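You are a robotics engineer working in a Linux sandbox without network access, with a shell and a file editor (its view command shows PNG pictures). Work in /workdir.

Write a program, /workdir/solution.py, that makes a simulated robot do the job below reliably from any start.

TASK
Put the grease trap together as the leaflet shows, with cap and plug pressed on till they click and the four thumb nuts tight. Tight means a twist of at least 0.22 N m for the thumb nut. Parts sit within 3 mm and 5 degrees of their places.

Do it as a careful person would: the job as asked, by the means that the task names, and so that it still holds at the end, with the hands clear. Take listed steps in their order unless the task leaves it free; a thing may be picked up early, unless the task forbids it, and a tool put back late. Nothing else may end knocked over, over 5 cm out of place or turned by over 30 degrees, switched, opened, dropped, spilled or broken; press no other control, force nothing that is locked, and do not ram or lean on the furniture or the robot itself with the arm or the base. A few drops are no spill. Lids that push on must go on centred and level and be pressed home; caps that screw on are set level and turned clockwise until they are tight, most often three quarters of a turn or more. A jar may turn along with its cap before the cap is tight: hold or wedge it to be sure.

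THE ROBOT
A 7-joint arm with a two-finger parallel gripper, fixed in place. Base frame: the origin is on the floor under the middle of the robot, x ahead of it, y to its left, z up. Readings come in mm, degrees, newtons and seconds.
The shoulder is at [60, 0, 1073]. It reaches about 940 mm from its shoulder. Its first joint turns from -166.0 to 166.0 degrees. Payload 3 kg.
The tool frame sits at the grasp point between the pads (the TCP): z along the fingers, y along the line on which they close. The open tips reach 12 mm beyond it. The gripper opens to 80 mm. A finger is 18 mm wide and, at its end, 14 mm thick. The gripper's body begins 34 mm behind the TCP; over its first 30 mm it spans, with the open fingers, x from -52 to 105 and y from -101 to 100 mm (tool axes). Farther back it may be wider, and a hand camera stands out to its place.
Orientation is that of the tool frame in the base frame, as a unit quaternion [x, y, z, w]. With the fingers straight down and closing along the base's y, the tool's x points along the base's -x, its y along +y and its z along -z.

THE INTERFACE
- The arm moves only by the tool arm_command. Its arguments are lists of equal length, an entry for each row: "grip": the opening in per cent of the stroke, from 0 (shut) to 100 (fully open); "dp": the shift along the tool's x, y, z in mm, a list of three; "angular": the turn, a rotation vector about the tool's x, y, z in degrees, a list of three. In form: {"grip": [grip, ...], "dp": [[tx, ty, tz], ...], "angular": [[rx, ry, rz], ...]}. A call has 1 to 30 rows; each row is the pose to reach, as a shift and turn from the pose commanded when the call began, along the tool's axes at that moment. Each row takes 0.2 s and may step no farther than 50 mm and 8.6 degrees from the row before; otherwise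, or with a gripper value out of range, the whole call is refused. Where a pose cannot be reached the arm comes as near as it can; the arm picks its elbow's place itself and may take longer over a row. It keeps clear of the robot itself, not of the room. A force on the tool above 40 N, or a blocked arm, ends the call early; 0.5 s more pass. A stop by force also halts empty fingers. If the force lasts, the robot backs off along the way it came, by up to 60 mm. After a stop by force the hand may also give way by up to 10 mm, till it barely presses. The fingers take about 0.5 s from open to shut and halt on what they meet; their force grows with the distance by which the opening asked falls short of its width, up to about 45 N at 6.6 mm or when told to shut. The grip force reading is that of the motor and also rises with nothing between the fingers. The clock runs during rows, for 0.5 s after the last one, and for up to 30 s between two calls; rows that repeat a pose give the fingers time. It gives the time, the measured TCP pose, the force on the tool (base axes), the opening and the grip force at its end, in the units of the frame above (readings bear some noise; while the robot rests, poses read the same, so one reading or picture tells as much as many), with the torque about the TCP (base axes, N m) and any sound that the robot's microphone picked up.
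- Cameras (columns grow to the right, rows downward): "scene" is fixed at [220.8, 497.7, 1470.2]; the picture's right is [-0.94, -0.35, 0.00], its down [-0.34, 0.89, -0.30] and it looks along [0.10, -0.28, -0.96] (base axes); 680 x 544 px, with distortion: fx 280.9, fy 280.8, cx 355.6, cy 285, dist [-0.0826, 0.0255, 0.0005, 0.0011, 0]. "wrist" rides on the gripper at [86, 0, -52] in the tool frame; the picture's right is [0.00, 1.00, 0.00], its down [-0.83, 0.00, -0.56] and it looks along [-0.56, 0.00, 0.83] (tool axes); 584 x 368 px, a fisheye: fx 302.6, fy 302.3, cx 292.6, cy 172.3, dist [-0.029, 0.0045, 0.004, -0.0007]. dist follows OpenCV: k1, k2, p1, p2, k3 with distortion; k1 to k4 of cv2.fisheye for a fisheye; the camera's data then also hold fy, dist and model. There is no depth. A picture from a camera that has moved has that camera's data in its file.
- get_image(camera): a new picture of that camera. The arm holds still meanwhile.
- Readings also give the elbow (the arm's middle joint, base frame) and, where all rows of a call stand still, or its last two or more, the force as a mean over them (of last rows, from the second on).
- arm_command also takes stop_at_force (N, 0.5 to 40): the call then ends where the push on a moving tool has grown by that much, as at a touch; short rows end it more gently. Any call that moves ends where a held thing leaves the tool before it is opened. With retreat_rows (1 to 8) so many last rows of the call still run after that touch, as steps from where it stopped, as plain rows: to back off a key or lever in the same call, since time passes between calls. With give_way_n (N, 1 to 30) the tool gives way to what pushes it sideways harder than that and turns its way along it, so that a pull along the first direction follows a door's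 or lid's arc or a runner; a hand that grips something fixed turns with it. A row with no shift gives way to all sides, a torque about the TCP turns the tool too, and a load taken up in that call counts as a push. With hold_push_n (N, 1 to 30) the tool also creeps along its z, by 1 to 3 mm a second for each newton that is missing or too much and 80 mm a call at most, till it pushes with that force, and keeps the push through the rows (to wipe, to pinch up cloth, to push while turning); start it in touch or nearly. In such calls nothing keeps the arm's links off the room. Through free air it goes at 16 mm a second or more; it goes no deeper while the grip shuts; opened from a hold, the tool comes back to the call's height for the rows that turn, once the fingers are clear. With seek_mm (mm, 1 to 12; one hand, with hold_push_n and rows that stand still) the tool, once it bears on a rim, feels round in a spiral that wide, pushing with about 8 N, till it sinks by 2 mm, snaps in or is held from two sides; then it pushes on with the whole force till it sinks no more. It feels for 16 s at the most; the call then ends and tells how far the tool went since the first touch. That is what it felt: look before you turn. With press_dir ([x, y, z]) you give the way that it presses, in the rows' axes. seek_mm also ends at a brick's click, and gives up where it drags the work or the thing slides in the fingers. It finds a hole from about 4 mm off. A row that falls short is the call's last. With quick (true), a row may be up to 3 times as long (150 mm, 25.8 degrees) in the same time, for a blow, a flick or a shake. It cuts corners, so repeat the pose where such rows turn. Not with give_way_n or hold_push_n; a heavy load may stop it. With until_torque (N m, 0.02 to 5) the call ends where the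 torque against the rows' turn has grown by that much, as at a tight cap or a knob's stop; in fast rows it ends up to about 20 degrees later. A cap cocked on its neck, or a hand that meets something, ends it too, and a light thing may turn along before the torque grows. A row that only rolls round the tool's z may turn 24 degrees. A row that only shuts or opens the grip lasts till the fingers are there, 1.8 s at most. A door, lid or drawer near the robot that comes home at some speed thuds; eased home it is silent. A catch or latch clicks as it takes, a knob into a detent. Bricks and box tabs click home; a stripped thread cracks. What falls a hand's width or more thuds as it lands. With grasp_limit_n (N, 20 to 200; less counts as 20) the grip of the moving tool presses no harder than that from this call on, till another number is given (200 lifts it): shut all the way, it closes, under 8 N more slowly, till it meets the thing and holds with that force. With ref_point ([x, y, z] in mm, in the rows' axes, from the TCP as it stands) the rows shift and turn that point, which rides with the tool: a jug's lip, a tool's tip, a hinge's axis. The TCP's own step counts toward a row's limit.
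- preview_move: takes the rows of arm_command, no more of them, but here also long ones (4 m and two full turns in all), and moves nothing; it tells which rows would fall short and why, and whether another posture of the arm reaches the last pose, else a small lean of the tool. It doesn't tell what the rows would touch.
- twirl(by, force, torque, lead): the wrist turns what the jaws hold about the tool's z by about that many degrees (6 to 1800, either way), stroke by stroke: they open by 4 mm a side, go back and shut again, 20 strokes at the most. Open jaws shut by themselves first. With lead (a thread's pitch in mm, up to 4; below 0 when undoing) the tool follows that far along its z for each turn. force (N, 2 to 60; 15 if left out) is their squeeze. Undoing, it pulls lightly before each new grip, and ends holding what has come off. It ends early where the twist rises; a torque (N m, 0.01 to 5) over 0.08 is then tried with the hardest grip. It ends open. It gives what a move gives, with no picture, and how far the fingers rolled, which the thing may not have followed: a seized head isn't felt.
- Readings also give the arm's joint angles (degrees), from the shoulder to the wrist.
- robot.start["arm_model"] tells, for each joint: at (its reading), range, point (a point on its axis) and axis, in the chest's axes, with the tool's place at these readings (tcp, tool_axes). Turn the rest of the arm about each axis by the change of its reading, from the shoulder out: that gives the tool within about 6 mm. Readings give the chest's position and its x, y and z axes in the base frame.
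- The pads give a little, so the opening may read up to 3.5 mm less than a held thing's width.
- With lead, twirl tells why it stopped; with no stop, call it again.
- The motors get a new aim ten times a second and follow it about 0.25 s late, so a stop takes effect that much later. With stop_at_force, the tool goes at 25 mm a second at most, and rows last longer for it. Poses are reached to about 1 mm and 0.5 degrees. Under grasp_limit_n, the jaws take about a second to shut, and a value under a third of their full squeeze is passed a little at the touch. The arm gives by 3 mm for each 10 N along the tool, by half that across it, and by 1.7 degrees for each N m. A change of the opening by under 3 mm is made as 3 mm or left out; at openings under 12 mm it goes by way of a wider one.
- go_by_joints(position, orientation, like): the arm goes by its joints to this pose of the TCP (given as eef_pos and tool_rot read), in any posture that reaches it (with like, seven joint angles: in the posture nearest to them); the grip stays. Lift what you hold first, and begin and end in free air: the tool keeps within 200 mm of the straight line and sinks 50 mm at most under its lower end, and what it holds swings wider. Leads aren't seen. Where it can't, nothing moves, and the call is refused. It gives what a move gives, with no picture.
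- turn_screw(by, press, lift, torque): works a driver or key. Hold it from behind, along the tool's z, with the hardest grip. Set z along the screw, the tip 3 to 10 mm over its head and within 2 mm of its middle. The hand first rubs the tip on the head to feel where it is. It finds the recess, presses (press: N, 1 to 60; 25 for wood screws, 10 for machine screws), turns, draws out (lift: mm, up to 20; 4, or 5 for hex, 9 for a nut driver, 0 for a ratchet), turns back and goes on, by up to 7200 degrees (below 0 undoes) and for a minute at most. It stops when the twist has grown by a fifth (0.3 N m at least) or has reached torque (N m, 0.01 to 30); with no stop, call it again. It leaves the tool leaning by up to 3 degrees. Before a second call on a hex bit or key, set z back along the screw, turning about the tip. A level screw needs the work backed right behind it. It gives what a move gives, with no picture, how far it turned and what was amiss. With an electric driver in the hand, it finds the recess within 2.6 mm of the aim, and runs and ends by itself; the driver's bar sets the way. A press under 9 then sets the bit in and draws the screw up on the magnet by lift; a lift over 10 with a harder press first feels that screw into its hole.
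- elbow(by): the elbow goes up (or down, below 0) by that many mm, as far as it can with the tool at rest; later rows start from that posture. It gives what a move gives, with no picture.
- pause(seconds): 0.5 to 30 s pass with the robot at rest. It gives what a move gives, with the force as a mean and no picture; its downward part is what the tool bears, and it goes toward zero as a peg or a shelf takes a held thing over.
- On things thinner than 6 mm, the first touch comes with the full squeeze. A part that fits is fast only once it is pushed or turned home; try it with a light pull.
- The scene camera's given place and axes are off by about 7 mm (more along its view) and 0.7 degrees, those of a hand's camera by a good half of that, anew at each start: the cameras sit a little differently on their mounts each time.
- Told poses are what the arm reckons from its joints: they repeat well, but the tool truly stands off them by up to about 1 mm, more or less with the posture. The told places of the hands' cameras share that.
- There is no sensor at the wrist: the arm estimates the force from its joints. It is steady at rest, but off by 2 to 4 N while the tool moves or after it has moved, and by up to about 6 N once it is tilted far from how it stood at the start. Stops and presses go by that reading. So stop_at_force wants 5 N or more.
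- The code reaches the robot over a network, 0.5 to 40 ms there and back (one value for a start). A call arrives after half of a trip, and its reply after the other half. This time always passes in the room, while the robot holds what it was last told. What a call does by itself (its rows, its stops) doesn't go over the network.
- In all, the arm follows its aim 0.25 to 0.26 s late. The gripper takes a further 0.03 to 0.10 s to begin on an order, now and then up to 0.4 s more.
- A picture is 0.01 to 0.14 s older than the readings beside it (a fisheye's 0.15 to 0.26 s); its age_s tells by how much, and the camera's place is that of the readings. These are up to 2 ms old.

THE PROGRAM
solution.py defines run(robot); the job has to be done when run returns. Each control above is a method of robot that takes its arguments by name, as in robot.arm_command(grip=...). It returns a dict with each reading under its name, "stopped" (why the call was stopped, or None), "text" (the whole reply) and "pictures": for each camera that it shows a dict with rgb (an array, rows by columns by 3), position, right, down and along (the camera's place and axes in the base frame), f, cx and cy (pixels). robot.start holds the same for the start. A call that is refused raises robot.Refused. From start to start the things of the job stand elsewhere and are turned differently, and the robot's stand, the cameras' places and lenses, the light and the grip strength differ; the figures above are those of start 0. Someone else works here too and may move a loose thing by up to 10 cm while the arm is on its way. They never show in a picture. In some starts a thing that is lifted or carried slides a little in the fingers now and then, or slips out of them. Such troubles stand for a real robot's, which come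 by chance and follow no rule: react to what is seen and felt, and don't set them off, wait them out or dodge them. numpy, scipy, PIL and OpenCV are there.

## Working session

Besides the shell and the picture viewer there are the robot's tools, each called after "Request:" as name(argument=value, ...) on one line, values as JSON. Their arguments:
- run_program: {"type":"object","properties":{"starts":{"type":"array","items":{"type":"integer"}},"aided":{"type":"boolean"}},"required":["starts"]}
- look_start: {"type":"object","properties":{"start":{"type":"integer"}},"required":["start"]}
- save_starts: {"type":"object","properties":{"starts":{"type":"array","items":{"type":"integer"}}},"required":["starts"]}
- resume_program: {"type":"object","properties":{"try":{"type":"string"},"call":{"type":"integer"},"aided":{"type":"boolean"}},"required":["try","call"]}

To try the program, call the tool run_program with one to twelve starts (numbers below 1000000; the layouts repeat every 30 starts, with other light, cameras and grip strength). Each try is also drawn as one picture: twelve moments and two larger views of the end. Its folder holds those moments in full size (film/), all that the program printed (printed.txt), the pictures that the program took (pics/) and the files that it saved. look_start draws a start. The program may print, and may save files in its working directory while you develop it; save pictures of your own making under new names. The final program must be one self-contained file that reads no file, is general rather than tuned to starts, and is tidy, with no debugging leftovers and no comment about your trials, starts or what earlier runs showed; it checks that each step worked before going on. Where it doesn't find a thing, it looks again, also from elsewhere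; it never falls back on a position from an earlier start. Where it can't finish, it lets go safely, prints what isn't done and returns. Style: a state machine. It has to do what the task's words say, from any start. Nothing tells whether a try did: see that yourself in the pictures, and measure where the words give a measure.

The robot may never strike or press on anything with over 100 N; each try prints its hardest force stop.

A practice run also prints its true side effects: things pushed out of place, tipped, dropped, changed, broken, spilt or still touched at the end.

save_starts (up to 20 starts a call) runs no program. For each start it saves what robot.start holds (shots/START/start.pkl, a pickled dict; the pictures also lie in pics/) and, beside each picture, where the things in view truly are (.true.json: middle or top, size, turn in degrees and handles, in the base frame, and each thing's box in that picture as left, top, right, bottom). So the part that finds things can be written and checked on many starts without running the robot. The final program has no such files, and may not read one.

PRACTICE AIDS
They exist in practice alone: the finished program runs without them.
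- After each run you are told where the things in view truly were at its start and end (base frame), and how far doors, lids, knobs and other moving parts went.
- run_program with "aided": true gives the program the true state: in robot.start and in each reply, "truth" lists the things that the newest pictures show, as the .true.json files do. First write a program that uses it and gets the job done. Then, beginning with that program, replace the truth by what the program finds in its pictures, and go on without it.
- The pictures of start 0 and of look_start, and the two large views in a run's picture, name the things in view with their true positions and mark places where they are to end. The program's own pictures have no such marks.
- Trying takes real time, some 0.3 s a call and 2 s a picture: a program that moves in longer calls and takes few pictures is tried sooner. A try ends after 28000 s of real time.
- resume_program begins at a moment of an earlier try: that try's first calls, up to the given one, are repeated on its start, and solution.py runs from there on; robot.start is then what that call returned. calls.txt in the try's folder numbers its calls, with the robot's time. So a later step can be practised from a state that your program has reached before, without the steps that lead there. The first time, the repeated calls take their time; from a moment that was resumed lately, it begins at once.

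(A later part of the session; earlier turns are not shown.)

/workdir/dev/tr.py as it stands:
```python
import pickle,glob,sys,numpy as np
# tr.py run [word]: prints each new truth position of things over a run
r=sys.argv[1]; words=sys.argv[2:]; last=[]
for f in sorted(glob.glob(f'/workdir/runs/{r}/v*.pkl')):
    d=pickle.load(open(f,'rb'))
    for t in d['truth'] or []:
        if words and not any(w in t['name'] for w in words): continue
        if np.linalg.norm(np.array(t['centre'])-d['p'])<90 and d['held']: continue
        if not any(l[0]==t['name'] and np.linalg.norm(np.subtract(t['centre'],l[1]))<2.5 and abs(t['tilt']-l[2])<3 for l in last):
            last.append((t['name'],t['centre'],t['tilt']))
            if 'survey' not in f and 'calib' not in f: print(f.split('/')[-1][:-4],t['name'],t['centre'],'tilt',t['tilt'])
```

```bash
cd /workdir && sed -n 470,765p runs/039_start158/log.txt | cut -c1-190 | grep -v "fit track_trap\|fit_fallen confirm" | head -260
```

```text
[1244s c555 1786r] tighten thumb nut 
    look v092_tighten [ 360.   661.3 1009.7] spin 0 err [-0.6 -0.1 -0.3] q3 -1.1
      fit_part shows_seated [373.2 688.8 906.9] tilt 0 [ 0.7  0.   0.9  0.   0.  -0.4] sup 0.86 shown 1.00
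      load 0.05 turned 2030 step 15 t 1266.5 F [-1.2 -1.5 -1.1] open 35.0 d [-0.5 -0.2 -0.2] da -0.3
      load 0.00 turned 2030 step 22 t 1270.8 F [ 0.6  1.6 -1. ] open 48.0 d [ 0.1 -0.6  0.3] da 0.0
      load 0.05 turned 2130 step 15 t 1273.8 F [ 1.7 -1.1 -0.8] open 34.7 d [ 0.6 -0.5 -0.3] da -0.3
[1276s c572 1846r] check thumb nut sounds 
    look v093_check [ 360.   661.3 1010. ] spin -0 err [-0.2 -0.4  0. ] q3 -1.1
      fit_part shows_seated [373.1 688.8 905.5] tilt 0 [  0.7   0.   -0.5   0.    0.  -20.5] sup 0.90 shown 1.00
[1284s c577 1850r] go_on thumb nut 
[1284s c577 1850r] tighten thumb nut 
    look v094_tighten [ 324.6  412.6 1009.7] spin 0 err [-0.2 -0.  -0.3] q3 -2.9
      fit_part shows_seated [342.4 438.  907.6] tilt 0 [ 0.2  0.3  1.6  0.   0.  -6.5] sup 0.85 shown 1.00
      load 0.14 turned 2030 step 15 t 1305.1 F [ 2.8 -0.8  0.9] open 34.7 d [ 0.5 -0.3  0.1] da -0.2
      load 0.03 turned 2030 step 22 t 1309.3 F [1.  1.5 0.3] open 47.7 d [-0.5 -0.2 -0.3] da 0.1
      load -0.09 turned 2130 step 15 t 1313.6 F [1.6 2.3 0.2] open 35.0 d [-0.4  0.3 -0.7] da 0.1
[1317s c591 1926r] check thumb nut sounds 
    look v095_check [ 325.2  412.9 1009.5] spin 0 err [-0.5  0.2 -0.5] q3 -8.7
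      fit_part shows_seated [341.9 437.7 906.6] tilt 0 [ 0.1 -0.3  0.6  0.   0.   4.1] sup 0.87 shown 1.00
[1321s c593 1929r] go_on thumb nut 
[1321s c593 1929r] tighten thumb nut 
    look v096_tighten [ 465.7  548.7 1010.1] spin 0 err [-0.1 -0.4  0.1] q3 -13.1
      fit_part shows_seated [483.6 573.1 907.3] tilt 0 [ 0.3  0.   1.3  0.   0.  18. ] sup 0.85 shown 1.00
      load -0.25 turned 2030 step 15 t 1339.5 F [-3.5 -0.5 -1.6] open 35.0 d [-2.2 -0.1 -0.2] da -0.3
      load 0.01 turned 2030 step 22 t 1343.9 F [ 1.3  0.7 -0.5] open 48.0 d [ 0.6 -0.5 -0.3] da 0.1
      load -0.15 turned 2130 step 15 t 1347.4 F [ 2.  -3.6  0.7] open 34.7 d [ 0.2 -1.9 -0.3] da -0.1
[1350s c607 1986r] check thumb nut sounds 
    look v097_check [ 465.5  549.4 1009.8] spin -0 err [ 0.   0.4 -0.2] q3 -13.4
      fit_part shows_seated [483.9 573.1 906. ] tilt 0 [ 0.3 -0.2 -0.   0.   0.  -1.2] sup 0.85 shown 1.00
[1354s c609 1989r] go_on thumb nut 
[1354s c609 1989r] tighten thumb nut 
    look v098_tighten [ 222.   525.8 1009.5] spin 0 err [-0.6  0.4 -0.5] q3 -4.8
      fit_part shows_seated [231.6 553.7 906.5] tilt 0 [ 0.5  0.   0.5  0.   0.  19.7] sup 0.84 shown 1.00
      load 0.10 turned 2030 step 15 t 1373.2 F [ 5.1  2.9 -0.3] open 34.1 d [ 0.3 -0.6 -0.4] da -0.3
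      load 0.12 turned 2030 step 22 t 1377.5 F [ 1.4  2.5 -0.8] open 48.0 d [ 0.1 -0.1 -0.8] da 0.3
      load 0.13 turned 2130 step 15 t 1381.0 F [ 1.7  2.5 -1.4] open 34.7 d [-0.1 -0.4 -0.7] da -0.1
[1384s c623 2047r] check thumb nut sounds 
    look v099_check [ 222.1  524.4 1010.2] spin -0 err [-0.1 -0.8  0.2] q3 18.4
      fit_part shows_seated [231.6 553.5 905.2] tilt 0 [ 0.7  0.1 -0.8  0.   0.  -0.2] sup 0.92 shown 1.00
[1387s c625 2050r] go_on thumb nut 
[1387s c625 2050r] tighten thumb nut 
    look v100_tighten [ 360.6  660.5 1009.3] spin -0 err [-0.  -0.8 -0.7] q3 12.0
      fit_part shows_seated [373.5 688.9 905.4] tilt 0 [  0.7   0.1  -0.6   0.    0.  -20.8] sup 0.90 shown 1.00
      >> 1408.5 [373.8 689.3 928.5] [1.2 4.5 0.4] open 34.1 ['stopped in row 9: the torque grew by the amount asked; the commanded pose is now the measured one']
      load 0.04 turned 2169 step 5 t 1408.5 F [1.2 4.5 0.4] open 34.1 d [ 0.4 -0.5 -0. ] da 0.0
      load 0.10 turned 2172 step 3 t 1409.5 F [ 1.  -2.   1.5] open 34.1 d [ 0.4 -0.6 -0. ] da 1.0
      load 0.53 turned 2175 step 3 t 1410.3 F [ 3.2  0.7 -2. ] open 34.1 d [ 0.6 -0.7 -0.6] da 1.1
      load 0.52 turned 2178 step 3 t 1411.3 F [ 2.8  0.3 -0.2] open 34.1 d [ 0.7 -0.7 -0.6] da 1.2
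      load 0.49 turned 2181 step 3 t 1412.2 F [ 2.  -0.8  0. ] open 34.1 d [ 0.8 -0.8 -0.6] da 1.3
[1415s c642 2111r] check thumb nut sounds 
    look v101_check [ 360.3  661.7 1009.6] spin 0 err [-0.1  0.1 -0.4] q3 -1.3
      fit_part shows_seated [373.  688.8 905.2] tilt 0 [ 0.4  0.7 -0.8  0.   0.  20.9] sup 0.86 shown 1.00
[1424s c647 2143r] go_on thumb nut 
[1424s c647 2143r] tighten thumb nut 
    look v102_tighten [ 324.3  412.3 1009.8] spin 0 err [-0.1 -0.1 -0.2] q3 -3.0
      fit_part shows_seated [341.9 438.  906.6] tilt 0 [ 0.2 -0.2  0.6  0.   0.   3.3] sup 0.88 shown 1.00
      load -0.00 turned 2270 step 5 t 1445.1 F [ 1.7  2.1 -1.5] open 34.1 d [ 0.1  0.2 -0.8] da -0.0
      load -0.02 turned 2410 step 5 t 1451.4 F [ 2.5  1.2 -3.3] open 34.1 d [ 0.1 -0.2 -1.3] da -0.0
      load 0.08 turned 2410 step 22 t 1456.2 F [ 1.   2.  -1.9] open 48.0 d [-0.3 -0.2 -0.3] da 0.1
      >> 1461.3 [341.5 437.7 928.9] [ 1.2  1.9 -1.1] open 34.1 ['stopped in row 11: the torque grew by the amount asked; the commanded pose is now the measured one']
      load -0.27 turned 2458 step 5 t 1461.3 F [ 1.2  1.9 -1.1] open 34.1 d [-0.6 -0.3 -0.3] da 0.0
      load 0.49 turned 2461 step 3 t 1462.2 F [-0.5 -1.  -1.7] open 34.1 d [-0.4 -0.2 -0.3] da 1.3
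      load 0.36 turned 2464 step 3 t 1463.1 F [ 2.2 -0.1 -1.2] open 34.1 d [-0.3 -0.2 -0.3] da 1.3
      load 0.48 turned 2467 step 3 t 1464.0 F [ 0.9  2.6 -1.5] open 34.1 d [-0.3 -0.2 -0.3] da 1.7
[1467s c665 2328r] check thumb nut sounds 
    look v103_check [ 325.7  412.9 1009.9] spin 1 err [ 0.2 -0.  -0.1] q3 -1.2
      fit_part shows_seated [341.7 437.8 905.5] tilt 0 [  0.1  -0.   -0.5   0.    0.  -20.8] sup 0.88 shown 1.00
[1472s c667 2350r] go_on thumb nut 
[1472s c667 2350r] tighten thumb nut 
    look v104_tighten [ 464.8  550.2 1009.3] spin 0 err [-1.2  1.5 -0.7] q3 -6.0
      fit_part shows_seated [483.3 572.6 905.8] tilt 0 [ 0.4 -0.  -0.2  0.   0.  -1. ] sup 0.87 shown 1.00
      >> 1492.3 [483.4 573.1 928.8] [1.  0.7 1.5] open 34.1 ['stopped in row 10: the torque grew by the amount asked; the commanded pose is now the measured one']
      load -0.33 turned 2174 step 5 t 1492.3 F [1.  0.7 1.5] open 34.1 d [-0.3 -0.  -0.5] da 0.0
      load 0.66 turned 2177 step 3 t 1493.2 F [ 2.5  3.  -0.1] open 34.1 d [-0.2 -0.1 -0.5] da 1.3
      load 0.67 turned 2180 step 3 t 1494.3 F [2.5 3.5 0.7] open 34.1 d [-0.5 -0.4 -0.5] da 1.2
      load 0.45 turned 2183 step 3 t 1495.2 F [-2.6 -1.7  0.2] open 34.1 d [-0.4 -0.4 -0.4] da 1.5
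[1498s c683 2455r] check thumb nut sounds 
    look v105_check [ 465.   548.5 1009.8] spin 0 err [-0.1 -0.1 -0.2] q3 1.1
      fit_part shows_seated [483.4 572.6 906.1] tilt 0 [  0.3  -0.    0.1   0.    0.  -19.6] sup 0.88 shown 1.00
[1507s c688 2483r] go_on thumb nut 
[1507s c688 2483r] tighten thumb nut 
    look v106_tighten [ 222.1  524.7 1009.5] spin -0 err [ 0.1 -0.6 -0.5] q3 12.0
      fit_part shows_seated [231.6 553.3 905.8] tilt 0 [ 0.7 -0.1 -0.2  0.   0.  -7. ] sup 0.79 shown 1.00
      >> 1528.2 [231.8 554.1 928.7] [0.7 2.1 0. ] open 35.0 ['stopped in row 13: the torque grew by the amount asked; the commanded pose is now the measured one']
      load -0.32 turned 2185 step 5 t 1528.2 F [0.7 2.1 0. ] open 35.0 d [-0.3 -0.1 -0.3] da 0.0
      load 0.29 turned 2188 step 3 t 1529.1 F [ 1.1  2.6 -0.4] open 35.0 d [-0.3 -0.2 -0.3] da 0.6
      load 0.52 turned 2191 step 3 t 1530.0 F [ 1.3  3.3 -0.3] open 35.0 d [-0.3 -0.2 -0.3] da 1.3
      load 0.50 turned 2194 step 3 t 1530.9 F [1.6 3.  0.2] open 35.0 d [-0.6 -0.3 -0.3] da 1.3
[1534s c704 2565r] check thumb nut sounds 
    look v107_check [ 222.2  525.  1010.3] spin 0 err [-0.1 -0.2  0.3] q3 -5.6
      fit_part shows_seated [231.5 553.9 905.3] tilt 0 [ 0.5  0.1 -0.7  0.   0.   1.4] sup 0.76 shown 1.00
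[1539s c706 2569r] go_on thumb nut 
[1539s c706 2569r] inspect thumb nut 
    look v108_inspect [340.  616.  979.9] spin 0 err [-0.4 -0.  -0.1] q3 -12.5
      fit inspect [0.3 0.7 0.3 0.  0.  0. ] sup 0.89 shown 1.00
    look v109_inspect [444.5 656.  980.6] spin 96 err [-1.1  0.1  0.6] q3 1.0
      fit inspect [-0.6  0.3  0.2  0.   0.   0. ] sup 0.94 shown 1.00
    look v110_inspect [294.  680.3 979.9] spin -66 err [ 0.1 -0.3 -0.1] q3 -1.0
      fit inspect [0.2 1.  0.5 0.  0.  0. ] sup 1.00 shown 1.00
[1555s c715 2580r] go_on thumb nut 
[1555s c715 2580r] inspect thumb nut 
    look v111_inspect [297.6 369.6 979.7] spin -0 err [-0.  -0.3 -0.3] q3 0.0
      fit inspect [0.2 0.6 0.3 0.  0.  0. ] sup 1.00 shown 1.00
    look v112_inspect [408.5 394.5 979.9] spin 99 err [-0.1  0.1 -0.1] q3 -6.0
      fit inspect [-0.2  0.6  0.   0.   0.   0. ] sup 0.94 shown 1.00
    look v113_inspect [261.1 441.3 980. ] spin -68 err [-0.  -0.6  0. ] q3 6.2
      fit inspect [1.  0.6 0.6 0.  0.  0. ] sup 1.00 shown 1.00
[1568s c721 2590r] go_on thumb nut 
[1568s c721 2590r] inspect thumb nut 
    look v114_inspect [435.3 509.  979.8] spin 0 err [-0.2  0.3 -0.2] q3 5.2
      fit inspect [-0.2  1.   0.6  0.   0.   0. ] sup 1.00 shown 1.00
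    look v115_inspect [547.4 524.8 979.3] spin 96 err [-0.1 -0.1 -0.7] q3 15.5
      fit inspect [-0.7  1.1  0.3  0.   0.   0. ] sup 0.89 shown 1.00
    look v116_inspect [403.  580.7 980.4] spin -66 err [-0.5 -0.4  0.4] q3 -5.5
      fit inspect [-0.   0.7  0.2  0.   0.   0. ] sup 1.00 shown 1.00
[1581s c727 2600r] go_on thumb nut 
[1581s c727 2600r] inspect thumb nut 
    look v117_inspect [207.7 477.6 979.8] spin -0 err [-0.1  0.3 -0.2] q3 8.2
      fit inspect [-0.9  0.4  0.5  0.   0.   0. ] sup 0.72 shown 1.00
    look v118_inspect [307.9 530.1 979.9] spin 98 err [ 0.   0.  -0.1] q3 6.0
      fit inspect [ 0.1  0.4 -0.1  0.   0.   0. ] sup 0.08 shown 1.00
[1589s c731 2606r] unscrew thumb nut 
    look v119_unscrew [ 221.6  525.3 1009.6] spin -0 err [ 0.   0.3 -0.4] q3 6.0
      fit_part shows_seated [231.5 553.8 905.6] tilt 0 [ 0.6 -0.1 -0.4  0.   0.   0.6] sup 0.86 shown 1.00
      load 0.02 turned 2194 step 22 t 1609.2 F [ 2.4  1.3 -0.3] open 48.0 d [-0.2  0.4 -0.5] da -0.1
      load 0.16 turned 1914 step 8 t 1618.9 F [-0.8 -0.3 -1.7] open 34.7 d [-0.7 -0.8 -0.7] da -0.1
      load 0.17 turned 1914 step 22 t 1622.9 F [1.4 2.2 0.5] open 47.7 d [-0.5 -0.  -0.2] da -0.1
      load -0.01 turned 1634 step 8 t 1632.0 F [-1.2  0.6  0.4] open 34.1 d [-0.8 -0.3 -0.3] da 0.3
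      load 0.03 turned 1634 step 22 t 1636.3 F [ 0.5  2.2 -1.4] open 48.0 d [-0.3  0.7  0.1] da -0.1
      load 0.11 turned 1354 step 8 t 1645.4 F [-1.   0.3 -0.7] open 35.0 d [-0.6 -0.5 -0.1] da 0.5
      load -0.03 turned 1354 step 22 t 1649.8 F [ 2.   3.2 -1.2] open 48.0 d [-0.3  0.4 -0.3] da -0.1
      load -0.03 turned 1074 step 8 t 1659.4 F [-1.8 -0.5 -1.2] open 34.4 d [-0.5 -0.5 -0.4] da 0.1
      load 0.06 turned 1074 step 22 t 1663.5 F [0.5 2.3 0.2] open 47.4 d [-0.1  0.2 -0.6] da 0.0
      load 0.09 turned 794 step 8 t 1673.1 F [-1.7 -2.4 -0.6] open 35.0 d [-0.8 -0.7 -0.6] da 0.5
      load -0.15 turned 794 step 22 t 1677.8 F [ 2.3  2.  -1.4] open 48.0 d [-0.2  0.4 -0.6] da -0.1
      load -0.03 turned 514 step 8 t 1687.8 F [-1.5 -2.4  0.8] open 34.4 d [-0.7 -1.  -0.7] da 0.3
      load -0.01 turned 514 step 22 t 1692.3 F [ 0.6  2.1 -1.6] open 48.4 d [-0.7  0.1 -0.5] da -0.2
      load 0.07 turned 234 step 8 t 1701.4 F [-0.9  0.4 -1.1] open 35.0 d [-0.6 -0.7 -0.4] da 0.2
      load -0.03 turned 234 step 22 t 1705.6 F [1.7 2.4 0. ] open 48.0 d [-0.4  0.8 -1.2] da 0.0
      load 0.01 turned -46 step 8 t 1715.3 F [-0.3 -0.2 -0.5] open 34.4 d [-0.5 -0.  -0.5] da 0.2
      load -0.15 turned -46 step 22 t 1720.9 F [ 1.2  1.8 -1. ] open 48.4 d [-0.1  0.4  0. ] da 0.0
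      load -0.07 turned -326 step 8 t 1730.0 F [ 0.1  2.4 -1.3] open 35.3 d [ 0.3 -0.  -0.4] da -0.0
      load -0.05 turned -326 step 22 t 1735.6 F [ 1.   2.3 -0.9] open 48.4 d [-0.2  0.   0.2] da 0.5
      load -0.10 turned -606 step 8 t 1744.7 F [ 2.2  1.9 -1.1] open 0.0 d [-0.2  0.5 -0.2] da 0.6
[1747s c790 3046r] draw_out thumb nut over 18.6 F [ 1.2  1.3 -2.3] xy [0.9 1.2]
[1748s c791 3047r] lost thumb nut at [232.7 554.1 957.8] local [-78.8 -97.  217.8]
    look v120_lost [ 211.3  486.9 1080.1] spin 0 err [-0.6 -0.4  0.1] q3 0.7
      truth thumb nut [374.0, 689.0, 919.0] tilt 0 local [-79.7  98.3 179. ]
      truth thumb nut [484.0, 573.0, 919.0] tilt 0 local [ 80.2  98.5 179. ]
      truth thumb nut [342.0, 438.0, 919.0] tilt 0 local [ 80.7 -97.4 179. ]
      noted thum(711,691F)0.29 thum(-110,847F)0.15 thum(290,556L)0.46
[1760s c799 3057r] retake thumb nut 
    look v121_retake [ 324.7  501.9 1060.2] spin 0 err [0.  0.3 0.2] q3 -3.4
      truth thumb nut [374.0, 689.0, 919.0] tilt 0 local [-79.7  98.3 179. ]
      truth thumb nut [484.0, 573.0, 919.0] tilt 0 local [ 80.2  98.5 179. ]
      truth thumb nut [342.0, 438.0, 919.0] tilt 0 local [ 80.7 -97.4 179. ]
    look v122_retake [ 221.5  525.  1040. ] spin -0 err [-0.4 -0.2  0. ] q3 3.0
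      truth thumb nut [374.0, 689.0, 919.0] tilt 0 local [-79.2  98.9 179. ]
      truth thumb nut [484.0, 573.0, 919.0] tilt 0 local [ 80.6  98.7 179. ]
      truth thumb nut [342.0, 438.0, 919.0] tilt 0 local [ 80.6 -97.2 179. ]
    look v123_retake [ 259.2  544.9 1039.6] spin 93 err [-0.2 -0.1 -0.4] q3 7.0
      truth thumb nut [374.0, 689.0, 919.0] tilt 0 local [-79.2  98.9 179. ]
      truth thumb nut [484.0, 573.0, 919.0] tilt 0 local [ 80.6  98.7 179. ]
      truth thumb nut [342.0, 438.0, 919.0] tilt 0 local [ 80.6 -97.2 179. ]
      fit_part seat_fits [233.1 550.1 910.3] tilt 2 [ 3.4 -2.9  4.3  1.2 -1.2 11.1] sup 0.10 shown 1.00
      fit_part seat_fits [232.7 556.  917.9] tilt 1 [-0.1  2.9  0.9 -0.5 -0.1 -3.1] sup 0.07 shown 1.00
      fit_part seat_fits [233.6 554.7 926.8] tilt 2 [ 2.5  1.7 -1.2 -0.   2.3 -6.4] sup 0.10 shown 1.00
      fit_part seat_fits [288.3 554.6 899.1] tilt 2 [-1.1  3.4 -6.9 -0.9  1.7 -1.7] sup 0.92 shown 1.00
      fit_part seat_fits [283.6 601.  912.1] tilt 2 [ 0.8  0.8  6.1  0.4 -2.1  7.5] sup 0.31 shown 1.00
      fit_part seat_fits [281.6 547.6 913.3] tilt 2 [-1.2  2.8 -3.7  1.5 -0.1 -4.4] sup 0.25 shown 1.00
      fit_part seat_fits [278.6 593.1 919.4] tilt 3 [-0.8  2.4  2.4  1.5 -2.3 -3. ] sup 0.30 shown 1.00
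      fit_part seat_fits [206.1 493.2 918.4] tilt 1 [-1.2 -0.7  1.4  0.8 -0.3 -1.7] sup 0.10 shown 1.00
      fit_part seat_fits [273.9 538.8 925.1] tilt 2 [-0.7  1.3 -2.9  0.1  1.8 -5.8] sup 0.19 shown 1.00
      fit_part seat_fits [271.  580.8 930.2] tilt 9 [-0.7 -1.8  2.2 -8.2  3.2  3.7] sup 0.23 shown 0.99
      fit_part seat_fits [205.5 489.3 925.5] tilt 0 [-1.9  0.5 -2.5  0.1  0.2  1.2] sup 0.09 shown 1.00
      fit_part seat_fits [211.6 614.9 924.8] tilt 3 [-0.2  0.7 -3.2 -2.6 -1.5 -2.7] sup 0.14 shown 0.85
      noted thum(290,556L)0.94
      noted thum(218,949F)0.22 thum(288,555L)1.39
[1770s c805 3069r] approach thumb nut at [288.3 554.6 899.1] tilt 2 pitch 0 roll 0 off 0 slant 0 swerve 0 aside False spin -10 room 12
    look v124_approach [289.1 554.4 971.8] spin -10 err [ 0.   0.1 -0.3] q3 -3.9
      truth thumb nut [374.0, 689.0, 919.0] tilt 0 local [-79.2  98.9 179. ]
      truth thumb nut [484.0, 573.0, 919.0] tilt 0 local [ 80.6  98.7 179. ]
      truth thumb nut [342.0, 438.0, 919.0] tilt 0 local [ 80.6 -97.2 179. ]
      fit_part approach [288.8 552.6 900.6] tilt 2 [ 1.7 -1.   1.5  0.3 -3.6 -0.9] sup 0.63 shown 1.00
      view sup 0.63
[1781s c808 3075r] take thumb nut 
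[1791s c812 3085r] bring thumb nut held [-0.1  0.  23. ] open 34.1 F [ 1.   1.5 -3.1]
    look v125_bring [231.  553.7 957.5] spin 185 err [ 0.3 -0.2 -0.5] q3 17.9
      fit measure_held [ 0.6 -0.1  0.   0.   0.   0. ] sup 0.72 shown 1.00
      fit_part shows_seated [230.7 553.4 897.9] tilt 0 [-0.1 -0.2  0.9  0.   0.   0. ] sup 0.10 shown 0.56
    look v126_bring [ 221.9  525.1 1010.1] spin 0 err [-0.1  0.2  0.1] q3 10.4
      fit_part shows_seated [230.9 553.7 897.7] tilt 0 [0.2 0.1 0.7 0.  0.  0. ] sup 0.19 shown 0.88
    look v127_bring [ 259.6  545.1 1009.6] spin 93 err [ 0.2  0.1 -0.4] q3 8.8
      fit_part shows_seated [230.6 554.5 897. ] tilt 0 [-0.3  0.4  0.   0.   0.   0. ] sup 0.21 shown 0.87
    look v128_bring [ 201.1  547.5 1009.6] spin -63 err [-0.2  0.2 -0.4] q3 5.7
      fit_part shows_seated [230.9 553.3 897.3] tilt 0 [ 0.3 -0.3  0.3  0.   0.   0. ] sup 0.14 shown 0.87
[1817s c822 3126r] step_back thumb nut 
[1837s c828 3154r] retake washer 
    look v129_retake [ 324.   500.4 1059.5] spin 0 err [-0.4 -0.7 -0.5] q3 9.0
    look v130_retake [ 221.6  524.7 1040.1] spin -0 err [-0.3 -0.2  0.1] q3 15.0
    look v131_retake [ 258.8  544.1 1039.5] spin 93 err [-0.6 -0.7 -0.5] q3 18.4
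      fit_part seat_fits [230.4 554.1 889.5] tilt 0 [-0.5  0.1 -7.5  0.3 -0.3  0. ] sup 0.21 shown 1.00
      fit_part seat_fits [228.5 557.6 905.8] tilt 1 [-4.4  1.1 -2.2 -0.5  0.7  0. ] sup 0.12 shown 1.00
      fit_part seat_fits [228.9 553.4 919.4] tilt 0 [-1.2 -1.5  0.4  0.2 -0.2  0. ] sup 0.08 shown 1.00
      fit_part seat_fits [230.4 555.5 930.8] tilt 1 [-1.6  1.1  0.8  0.6  0.2  0. ] sup 0.08 shown 1.00
      fit_part seat_fits [199.7 586.3 890. ] tilt 3 [-3.5  4.1 -7.   2.2 -1.8  0. ] sup 0.20 shown 1.00
      fit_part seat_fits [200.4 573.6 906.9] tilt 1 [ 0.1  0.5 -1.1  0.2 -0.6  0. ] sup 0.16 shown 1.00
      fit_part seat_fits [201.  565.7 918.7] tilt 1 [-0.5  0.8 -0.3  0.5  0.3  0. ] sup 0.12 shown 1.00
      fit_part seat_fits [201.8 556.3 931.4] tilt 0 [ 0.8 -0.5  1.4  0.1  0.4  0. ] sup 0.11 shown 1.00
      noted thum(232,953F)0.32 wash(264,781F)0.19
      noted thum(217,948F)0.45
[1846s c834 3174r] find washer 
    look v132_find [ 583.5  441.1 1040.1] spin 0 err [ 0.1 -0.4  0.1] q3 -6.8
      truth nylon washer [103.0, 773.0, 745.0] tilt 0 local [-327.   -39.5    5. ]
      truth nylon washer [483.0, 572.0, 901.0] tilt 0 local [ 80.4  97.6 161. ]
      truth nylon washer [342.0, 438.0, 901.0] tilt 0 local [ 80.4 -97.  161. ]
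      truth nylon washer [373.0, 689.0, 901.0] tilt 0 local [-80.2  98.4 161. ]
    look v133_find [ 681.7  433.  1039.7] spin 96 err [-0.4 -0.2 -0.3] q3 4.5
      truth nylon washer [104.0, 773.0, 744.0] tilt 0 local [-326.3  -38.8    4. ]
      truth nylon washer [483.0, 572.0, 901.0] tilt 0 local [ 80.4  97.6 161. ]
      truth nylon washer [342.0, 438.0, 901.0] tilt 0 local [ 80.4 -97.  161. ]
      truth nylon washer [373.0, 689.0, 901.0] tilt 0 local [-80.2  98.4 161. ]
      noted thum(525,757)0.06 thum(544,806)0.03 thum(711,691F)0.09 wash(713,188F)0.17
      noted wash(540,671)0.03 thum(470,585L)0.37
      fit_part confirm [631.5 487.9 740. ] tilt 0 [-5.5  1.2  0.   0.   0.   0. ] sup 0.20 shown 1.00
      fit_part confirm [627.5 489.6 738.4] tilt 13 [-3.9  1.7 -1.6  8.5  9.6  0. ] sup 0.21 shown 1.00
[1861s c838 3197r] find washer 
    look v134_find [ 716.1  405.7 1039.4] spin -0 err [-0.  -0.7 -0.6] q3 -8.6
      truth nylon washer [106.0, 774.0, 744.0] tilt 0 local [-325.7  -36.6    4. ]
      truth nylon washer [483.0, 572.0, 901.0] tilt 0 local [ 80.4  97.6 161. ]
      truth nylon washer [342.0, 438.0, 901.0] tilt 0 local [ 80.4 -97.  161. ]
      truth nylon washer [373.0, 689.0, 901.0] tilt 0 local [-80.2  98.4 161. ]
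    look v135_find [ 748.3  350.7 1040.2] spin 95 err [-0.1 -0.3  0.2] q3 1.4
      truth nylon washer [106.0, 775.0, 745.0] tilt 0 local [-326.4  -35.9    5. ]
      truth nylon washer [483.0, 572.0, 901.0] tilt 0 local [ 80.4  97.6 161. ]
      truth nylon washer [342.0, 438.0, 901.0] tilt 0 local [ 80.4 -97.  161. ]
      truth nylon washer [373.0, 689.0, 901.0] tilt 0 local [-80.2  98.4 161. ]
      noted wash(826,187F)0.29
      noted
      fit_part confirm [770.3 442.2 740. ] tilt 0 [-5.3 -1.   0.   0.   0.   0. ] sup 0.09 shown 1.00
      fit_part confirm [769.7 442.2 739.8] tilt 3 [-0.7 -0.1 -0.2 -3.3 -0.8  0. ] sup 0.11 shown 1.00
[1873s c842 3215r] find washer 
[1873s c842 3215r] search washer 
    look v136_search [ 640.9  441.  1039.6] spin -0 err [-0.6 -0.4 -0.4] q3 -8.4
      noted wash(717,193F)0.37 wash(816,181F)0.48 wash(824,238F)0.17
[1880s c844 3226r] find washer 
    look v137_find [ 750.9  166.7 1040.3] spin -0 err [-0.5 -1.1  0.3] q3 -17.9
      truth nylon washer [106.0, 778.0, 744.0] tilt 0 local [-328.6  -33.9    4. ]
      truth nylon washer [483.0, 572.0, 901.0] tilt 0 local [ 80.4  97.6 161. ]
      truth nylon washer [342.0, 438.0, 901.0] tilt 0 local [ 80.4 -97.  161. ]
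      truth nylon washer [373.0, 689.0, 901.0] tilt 0 local [-80.2  98.4 161. ]
    look v138_find [ 824.3  114.1 1040.1] spin 95 err [ 0.1 -0.4  0.1] q3 -2.8
      truth nylon washer [105.0, 778.0, 745.0] tilt 0 local [-329.3  -34.6    5. ]
      truth nylon washer [483.0, 572.0, 901.0] tilt 0 local [ 80.4  97.6 161. ]
      truth nylon washer [342.0, 438.0, 901.0] tilt 0 local [ 80.4 -97.  161. ]
      truth nylon washer [373.0, 689.0, 901.0] tilt 0 local [-80.2  98.4 161. ]
      noted wash(717,193F)0.13 wash(816,181F)0.19 wash(824,238F)0.04 wash(754,181F)0.16
      noted wash(657,169)0.05 wash(816,181F)0.04 wash(754,181F)0.03
      fit_part confirm [823.9 190.1 740. ] tilt 0 [4.5 5.8 0.  0.  0.  0. ] sup 0.33 shown 1.00
```

```bash
cd /workdir && cat dev/crop.py dev/show.py dev/vlib.py; ls runs/039_start158 | sed -n 100,140p
```

```text
exec(open('dev/vlib.py').read())
# crop.py x,y,z halfsize_mm cols files...
P=np.array(list(map(float,sys.argv[1].split(',')))); half=float(sys.argv[2]); ims=[]
for f in sys.argv[4:]:
    if ',' in f: P=np.array(list(map(float,f.split(',')))); continue
    v=load(f); uv=v.project(P)
    if not (0<uv[0]<584 and 0<uv[1]<368): continue
    r=half*302/np.linalg.norm(P-v.eye); im=(255*(np.clip(v.d['pic']['rgb'][:,:,::-1],0,255)/255.)**.75).astype(np.uint8)
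    s=150/r; im=cv2.warpAffine(im,np.array([[s,0,150-s*uv[0]],[0,s,150-s*uv[1]]]),(300,300),flags=cv2.INTER_CUBIC)
    cv2.putText(im,f.split('/')[-1][:-4],(4,16),0,.5,(0,255,255),1); ims.append(im)
tile(ims[:18],int(sys.argv[3]))
import sys,pickle,cv2,numpy as np
# show.py out scale cols files...
out,sc,cols=sys.argv[1],float(sys.argv[2]),int(sys.argv[3]); ims=[]
for f in sys.argv[4:]:
    rot=f.endswith('@'); f=f.rstrip('@')
    crop=None
    if ':' in f: f,c=f.split(':'); crop=list(map(int,c.split(',')))
    if f.endswith('pkl'):
        im=pickle.load(open(f,'rb'))['pic']['rgb']; im=(im if im.ndim==3 else cv2.imdecode(im,1))[:,:,::-1].copy()
    else: im=cv2.imread(f)
    if crop: im=im[crop[1]:crop[3],crop[0]:crop[2]]
    if rot: im=im[::-1,::-1]
    im=cv2.resize(im,None,fx=sc,fy=sc,interpolation=cv2.INTER_CUBIC if sc>1 else cv2.INTER_AREA); cv2.putText(im,f.split('/')[-1][:-4],(4,16),0,.55,(0,255,255),1); ims.append(im)
H=max(i.shape[0] for i in ims);W=max(i.shape[1] for i in ims)
ims=[cv2.copyMakeBorder(i,0,H-i.shape[0],0,W-i.shape[1],0) for i in ims]
while len(ims)%cols: ims.append(np.zeros_like(ims[0]))
cv2.imwrite(out,np.vstack([np.hstack(ims[k:k+cols]) for k in range(0,len(ims),cols)]))
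import sys,glob,pickle,time,os
for f in sorted(glob.glob('/workdir/src/[a-e]*.py')): exec(compile(open(f).read(),f,'exec'))
np.set_printoptions(precision=2,suppress=True,linewidth=170)
def load(f,mount=None,told=False):
    d=pickle.load(open(f,'rb'))
    if d['pic']['rgb'].ndim<3: d['pic']['rgb']=cv2.imdecode(d['pic']['rgb'],1)
    mount=d.get('mount',np.zeros(6)) if mount is None else mount
    v=View(d['pic'],d['p'],d['opening'],mount); v.d=d; v.name=f
    if told: v.told=(np.array(d['pic']['position']),v.told[1]); v.remount(mount)
    return v
def truth(run):
    T={}
    for t in pickle.load(open(run+'/truth.pk','rb')): T.setdefault(t['name'],[]).append(standing(*t['centre'][:2],t['yaw']))
    return T
def draw(v,model,pose,sc=3,crop=None,mask=False):
    im=np.clip(v.rgb[:,:,::-1],0,255); im=(255*(im/255.)**.75).astype(np.uint8)
    if mask: im[v.clear==0]//=2
    im=cv2.resize(im,None,fx=sc,fy=sc,interpolation=cv2.INTER_CUBIC); pts=[]
    for e in model(carry(inverse(pose),v.eye)):
        uv=(v.project(carry(pose,e.points))+.5)*sc-.5; pts.append(uv); cl=trace(v,pose,e,2.5)[2]
        for p,c in zip(uv,cl): cv2.circle(im,tuple(np.round(p).astype(int)),1,(0,255,0) if c>.5 else (0,0,255),-1)
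    if crop:
        c=np.vstack(pts).mean(0); im=cv2.getRectSubPix(im,crop,tuple(map(float,c)))
    return im
def tile(ims,cols,out='tmp/a.png'):
    ims=list(ims)
    while len(ims)%cols: ims.append(np.zeros_like(ims[0]))
    cv2.imwrite(out,np.vstack([np.hstack(ims[k:k+cols]) for k in range(0,len(ims),cols)]))
def pp(pose): return np.r_[pose[0],bearing(pose[1][:,0])]

def shapefit(items,make,x0,reaches=(6,4,3,2,2,2),prior=None,verbose=True,mount=None):
    """items: (view,pose); make(x,eye,k)->edges. fits the shape parameters; mount(x,k) may give the mount of item k"""
    x=np.array(x0,float)+1e-3; x0=x.copy(); pr=np.full(len(x),20.) if prior is None else np.array(prior,float)
    three=make.__code__.co_argcount==3
    mk=(lambda x,e,k:make(x,e,k)) if three else (lambda x,e,k:make(x,e))
    for reach in reaches:
        M=[]
        for k,(v,pose) in enumerate(items):
            if mount: v.remount(mount(x,k))
            eye=carry(inverse(pose),v.eye); es=mk(x,eye,k); tr=[trace(v,pose,e,reach) for e in es]
            f,n,cl,sh=[np.concatenate(p) for p in zip(*tr)]
            M.append((v,pose,eye,f,n,cl*np.concatenate([np.full(len(e.points),e.weight) for e in es])))
        def res(x):
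            r=[]
            for k,(v,pose,eye,found,normal,cl) in enumerate(M):
                if mount: v.remount(mount(x,k))
                P=np.vstack([e.points for e in mk(x,eye,k)]); r.append(((v.project(carry(pose,P))-found)*normal).sum(1))
            return np.concatenate(r)
        r=res(x); J=np.column_stack([(res(x+1e-5*e)-r)*1e5 for e in np.eye(len(x))]); cl=np.concatenate([m[-1] for m in M]); st=0*x; sc=max(.5,reach/4)
        for wd in (3*sc,2*sc,sc,sc,sc):
            w=cl/(1+((r+J@st)/wd)**2)**2; H=(J.T*w)@J+np.diag(pr**-2)
            st=-np.linalg.solve(H,(J.T*w)@r+(x-x0)/pr**2)
        x=x+st
    r=res(x)
    if verbose: print(x,'\nsd',np.sqrt(np.diag(np.linalg.inv(H)))*.4,'med',np.median(np.abs(r[cl>.5])))
    return x
v093_check.pkl
v094_tighten.pkl
v095_check.pkl
v096_tighten.pkl
v097_check.pkl
v098_tighten.pkl
v099_check.pkl
v100_tighten.pkl
v101_check.pkl
v102_tighten.pkl
v103_check.pkl
v104_tighten.pkl
v105_check.pkl
v106_tighten.pkl
v107_check.pkl
v108_inspect.pkl
v109_inspect.pkl
v110_inspect.pkl
v111_inspect.pkl
v112_inspect.pkl
v113_inspect.pkl
v114_inspect.pkl
v115_inspect.pkl
v116_inspect.pkl
v117_inspect.pkl
v118_inspect.pkl
v119_unscrew.pkl
v120_lost.pkl
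v121_retake.pkl
v122_retake.pkl
v123_retake.pkl
v124_approach.pkl
v125_bring.pkl
v126_bring.pkl
v127_bring.pkl
v128_bring.pkl
v129_retake.pkl
v130_retake.pkl
v131_retake.pkl
v132_find.pkl
v133_find.pkl
```

```bash
cd /workdir && ls runs | tr '\n' ' ' | cut -c1-3000; echo; cat dev/wz.py; for r in 027_start137 033_start119 033_start136; do echo == $r; python3 dev/tr.py $r washer nut | tail -14; done
```

```text
002_start1 004_start0 005_start0 006_start9 007_start13 008_start33 008_start34 008_start39 009_start36 010_start36 011_start36 012_start36 013_start36 014_start45 015_start45 016_start0 017_start66 018_start49 018_start58 018_start60 018_start64 019_start49 020_start100 020_start105 020_start110 020_start112 020_start115 020_start117 020_start118 020_start90 020_start91 020_start92 020_start93 020_start94 021_start100 022_start100 023_start121 023_start125 023_start127 023_start128 023_start129 023_start132 023_start133 023_start138 023_start139 023_start142 023_start143 023_start146 024_start132 025_start132 026_start132 027_start124 027_start127 027_start130 027_start131 027_start132 027_start134 027_start136 027_start137 027_start141 027_start142 027_start144 027_start149 028_start137 029_start137 030_start137 031_start137 032_start116 032_start119 032_start120 032_start122 032_start123 032_start126 032_start135 032_start136 032_start140 032_start145 032_start147 032_start148 033_start116 033_start119 033_start120 033_start122 033_start123 033_start126 033_start135 033_start136 033_start140 033_start145 033_start147 033_start148 034_start119 035_start119 036_start119 037_start119 038_start119 039_start150 039_start151 039_start152 039_start153 039_start154 039_start155 039_start156 039_start157 039_start158 039_start159 039_start160 039_start161 

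exec(open('dev/vlib.py').read())
r=sys.argv[1]; P=list(map(float,sys.argv[2].split(','))); last=None
for f in sorted(glob.glob(f'runs/{r}/v*.pkl')):
    d=pickle.load(open(f,'rb'))
    for t in d['truth'] or []:
        if 'washer' in t['name'] and t['centre'][2]>890 and apart(t['centre'],P)<45 and t['centre'][2]<920:
            tr=[(u['centre'][:2],u['yaw']) for u in d['truth'] if u['name']=='grease trap']
            cur=(t['centre'],t['yaw'],t['tilt'],tr)
            if cur!=last: print('  ',f.split('/')[-1][:-4],*cur, carry(inverse(d['trap']),t['centre'])[:2] if d.get('trap') else '')
            last=cur
== 027_start137
v056_check nylon washer [451.0, 604.0, 902.0] tilt 0
v061_check nylon washer [423.0, 352.0, 902.0] tilt 0
v066_check nylon washer [564.0, 489.0, 902.0] tilt 0
v071_check nylon washer [312.0, 466.0, 902.0] tilt 0
v081_check thumb nut [423.0, 352.0, 920.0] tilt 0
v086_check thumb nut [563.0, 489.0, 920.0] tilt 0
v091_check thumb nut [311.0, 466.0, 920.0] tilt 0
v093_check nylon washer [433.0, 353.0, 909.0] tilt 1
v095_check nylon washer [430.0, 344.0, 907.0] tilt 0
== 033_start119
v060_check nylon washer [806.0, 183.0, 902.0] tilt 0
v065_check nylon washer [609.0, 24.0, 902.0] tilt 0
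v070_check nylon washer [805.0, 23.0, 902.0] tilt 0
v075_check nylon washer [610.0, 184.0, 902.0] tilt 0
v080_check thumb nut [806.0, 183.0, 920.0] tilt 0
v085_check thumb nut [608.0, 24.0, 920.0] tilt 0
v096_check thumb nut [610.0, 184.0, 920.0] tilt 0
v110_check nylon washer [611.0, 173.0, 909.0] tilt 0
v110_check thumb nut [610.0, 22.0, 919.0] tilt 0
v112_check nylon washer [604.0, 174.0, 908.0] tilt 1
== 033_start136
v062_check nylon washer [655.0, 472.0, 902.0] tilt 0
v067_check nylon washer [405.0, 447.0, 902.0] tilt 0
v072_check nylon washer [543.0, 586.0, 902.0] tilt 0
v077_check nylon washer [518.0, 335.0, 902.0] tilt 0
v083_check nylon washer [656.0, 475.0, 902.0] tilt 0
v083_check thumb nut [656.0, 474.0, 920.0] tilt 0
v088_check thumb nut [404.0, 447.0, 920.0] tilt 0
v098_check thumb nut [518.0, 335.0, 920.0] tilt 0
v108_check nylon washer [544.0, 585.0, 908.0] tilt 2
v110_check nylon washer [544.0, 585.0, 907.0] tilt 5
```

```bash
cd /workdir && python3 dev/crop.py 231,554,910 35 5 runs/039_start158/v099_check.pkl runs/039_start158/v106_tighten.pkl runs/039_start158/v117_inspect.pkl runs/039_start158/v118_inspect.pkl 290,555,905 runs/039_start158/v120_lost.pkl runs/039_start158/v122_retake.pkl runs/039_start158/v124_approach.pkl 231,554,940 runs/039_start158/v125_bring.pkl 100,780,750 runs/039_start158/v129_retake.pkl runs/039_start158/v21[0-9]*.pkl
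```

```text
(no output)
```

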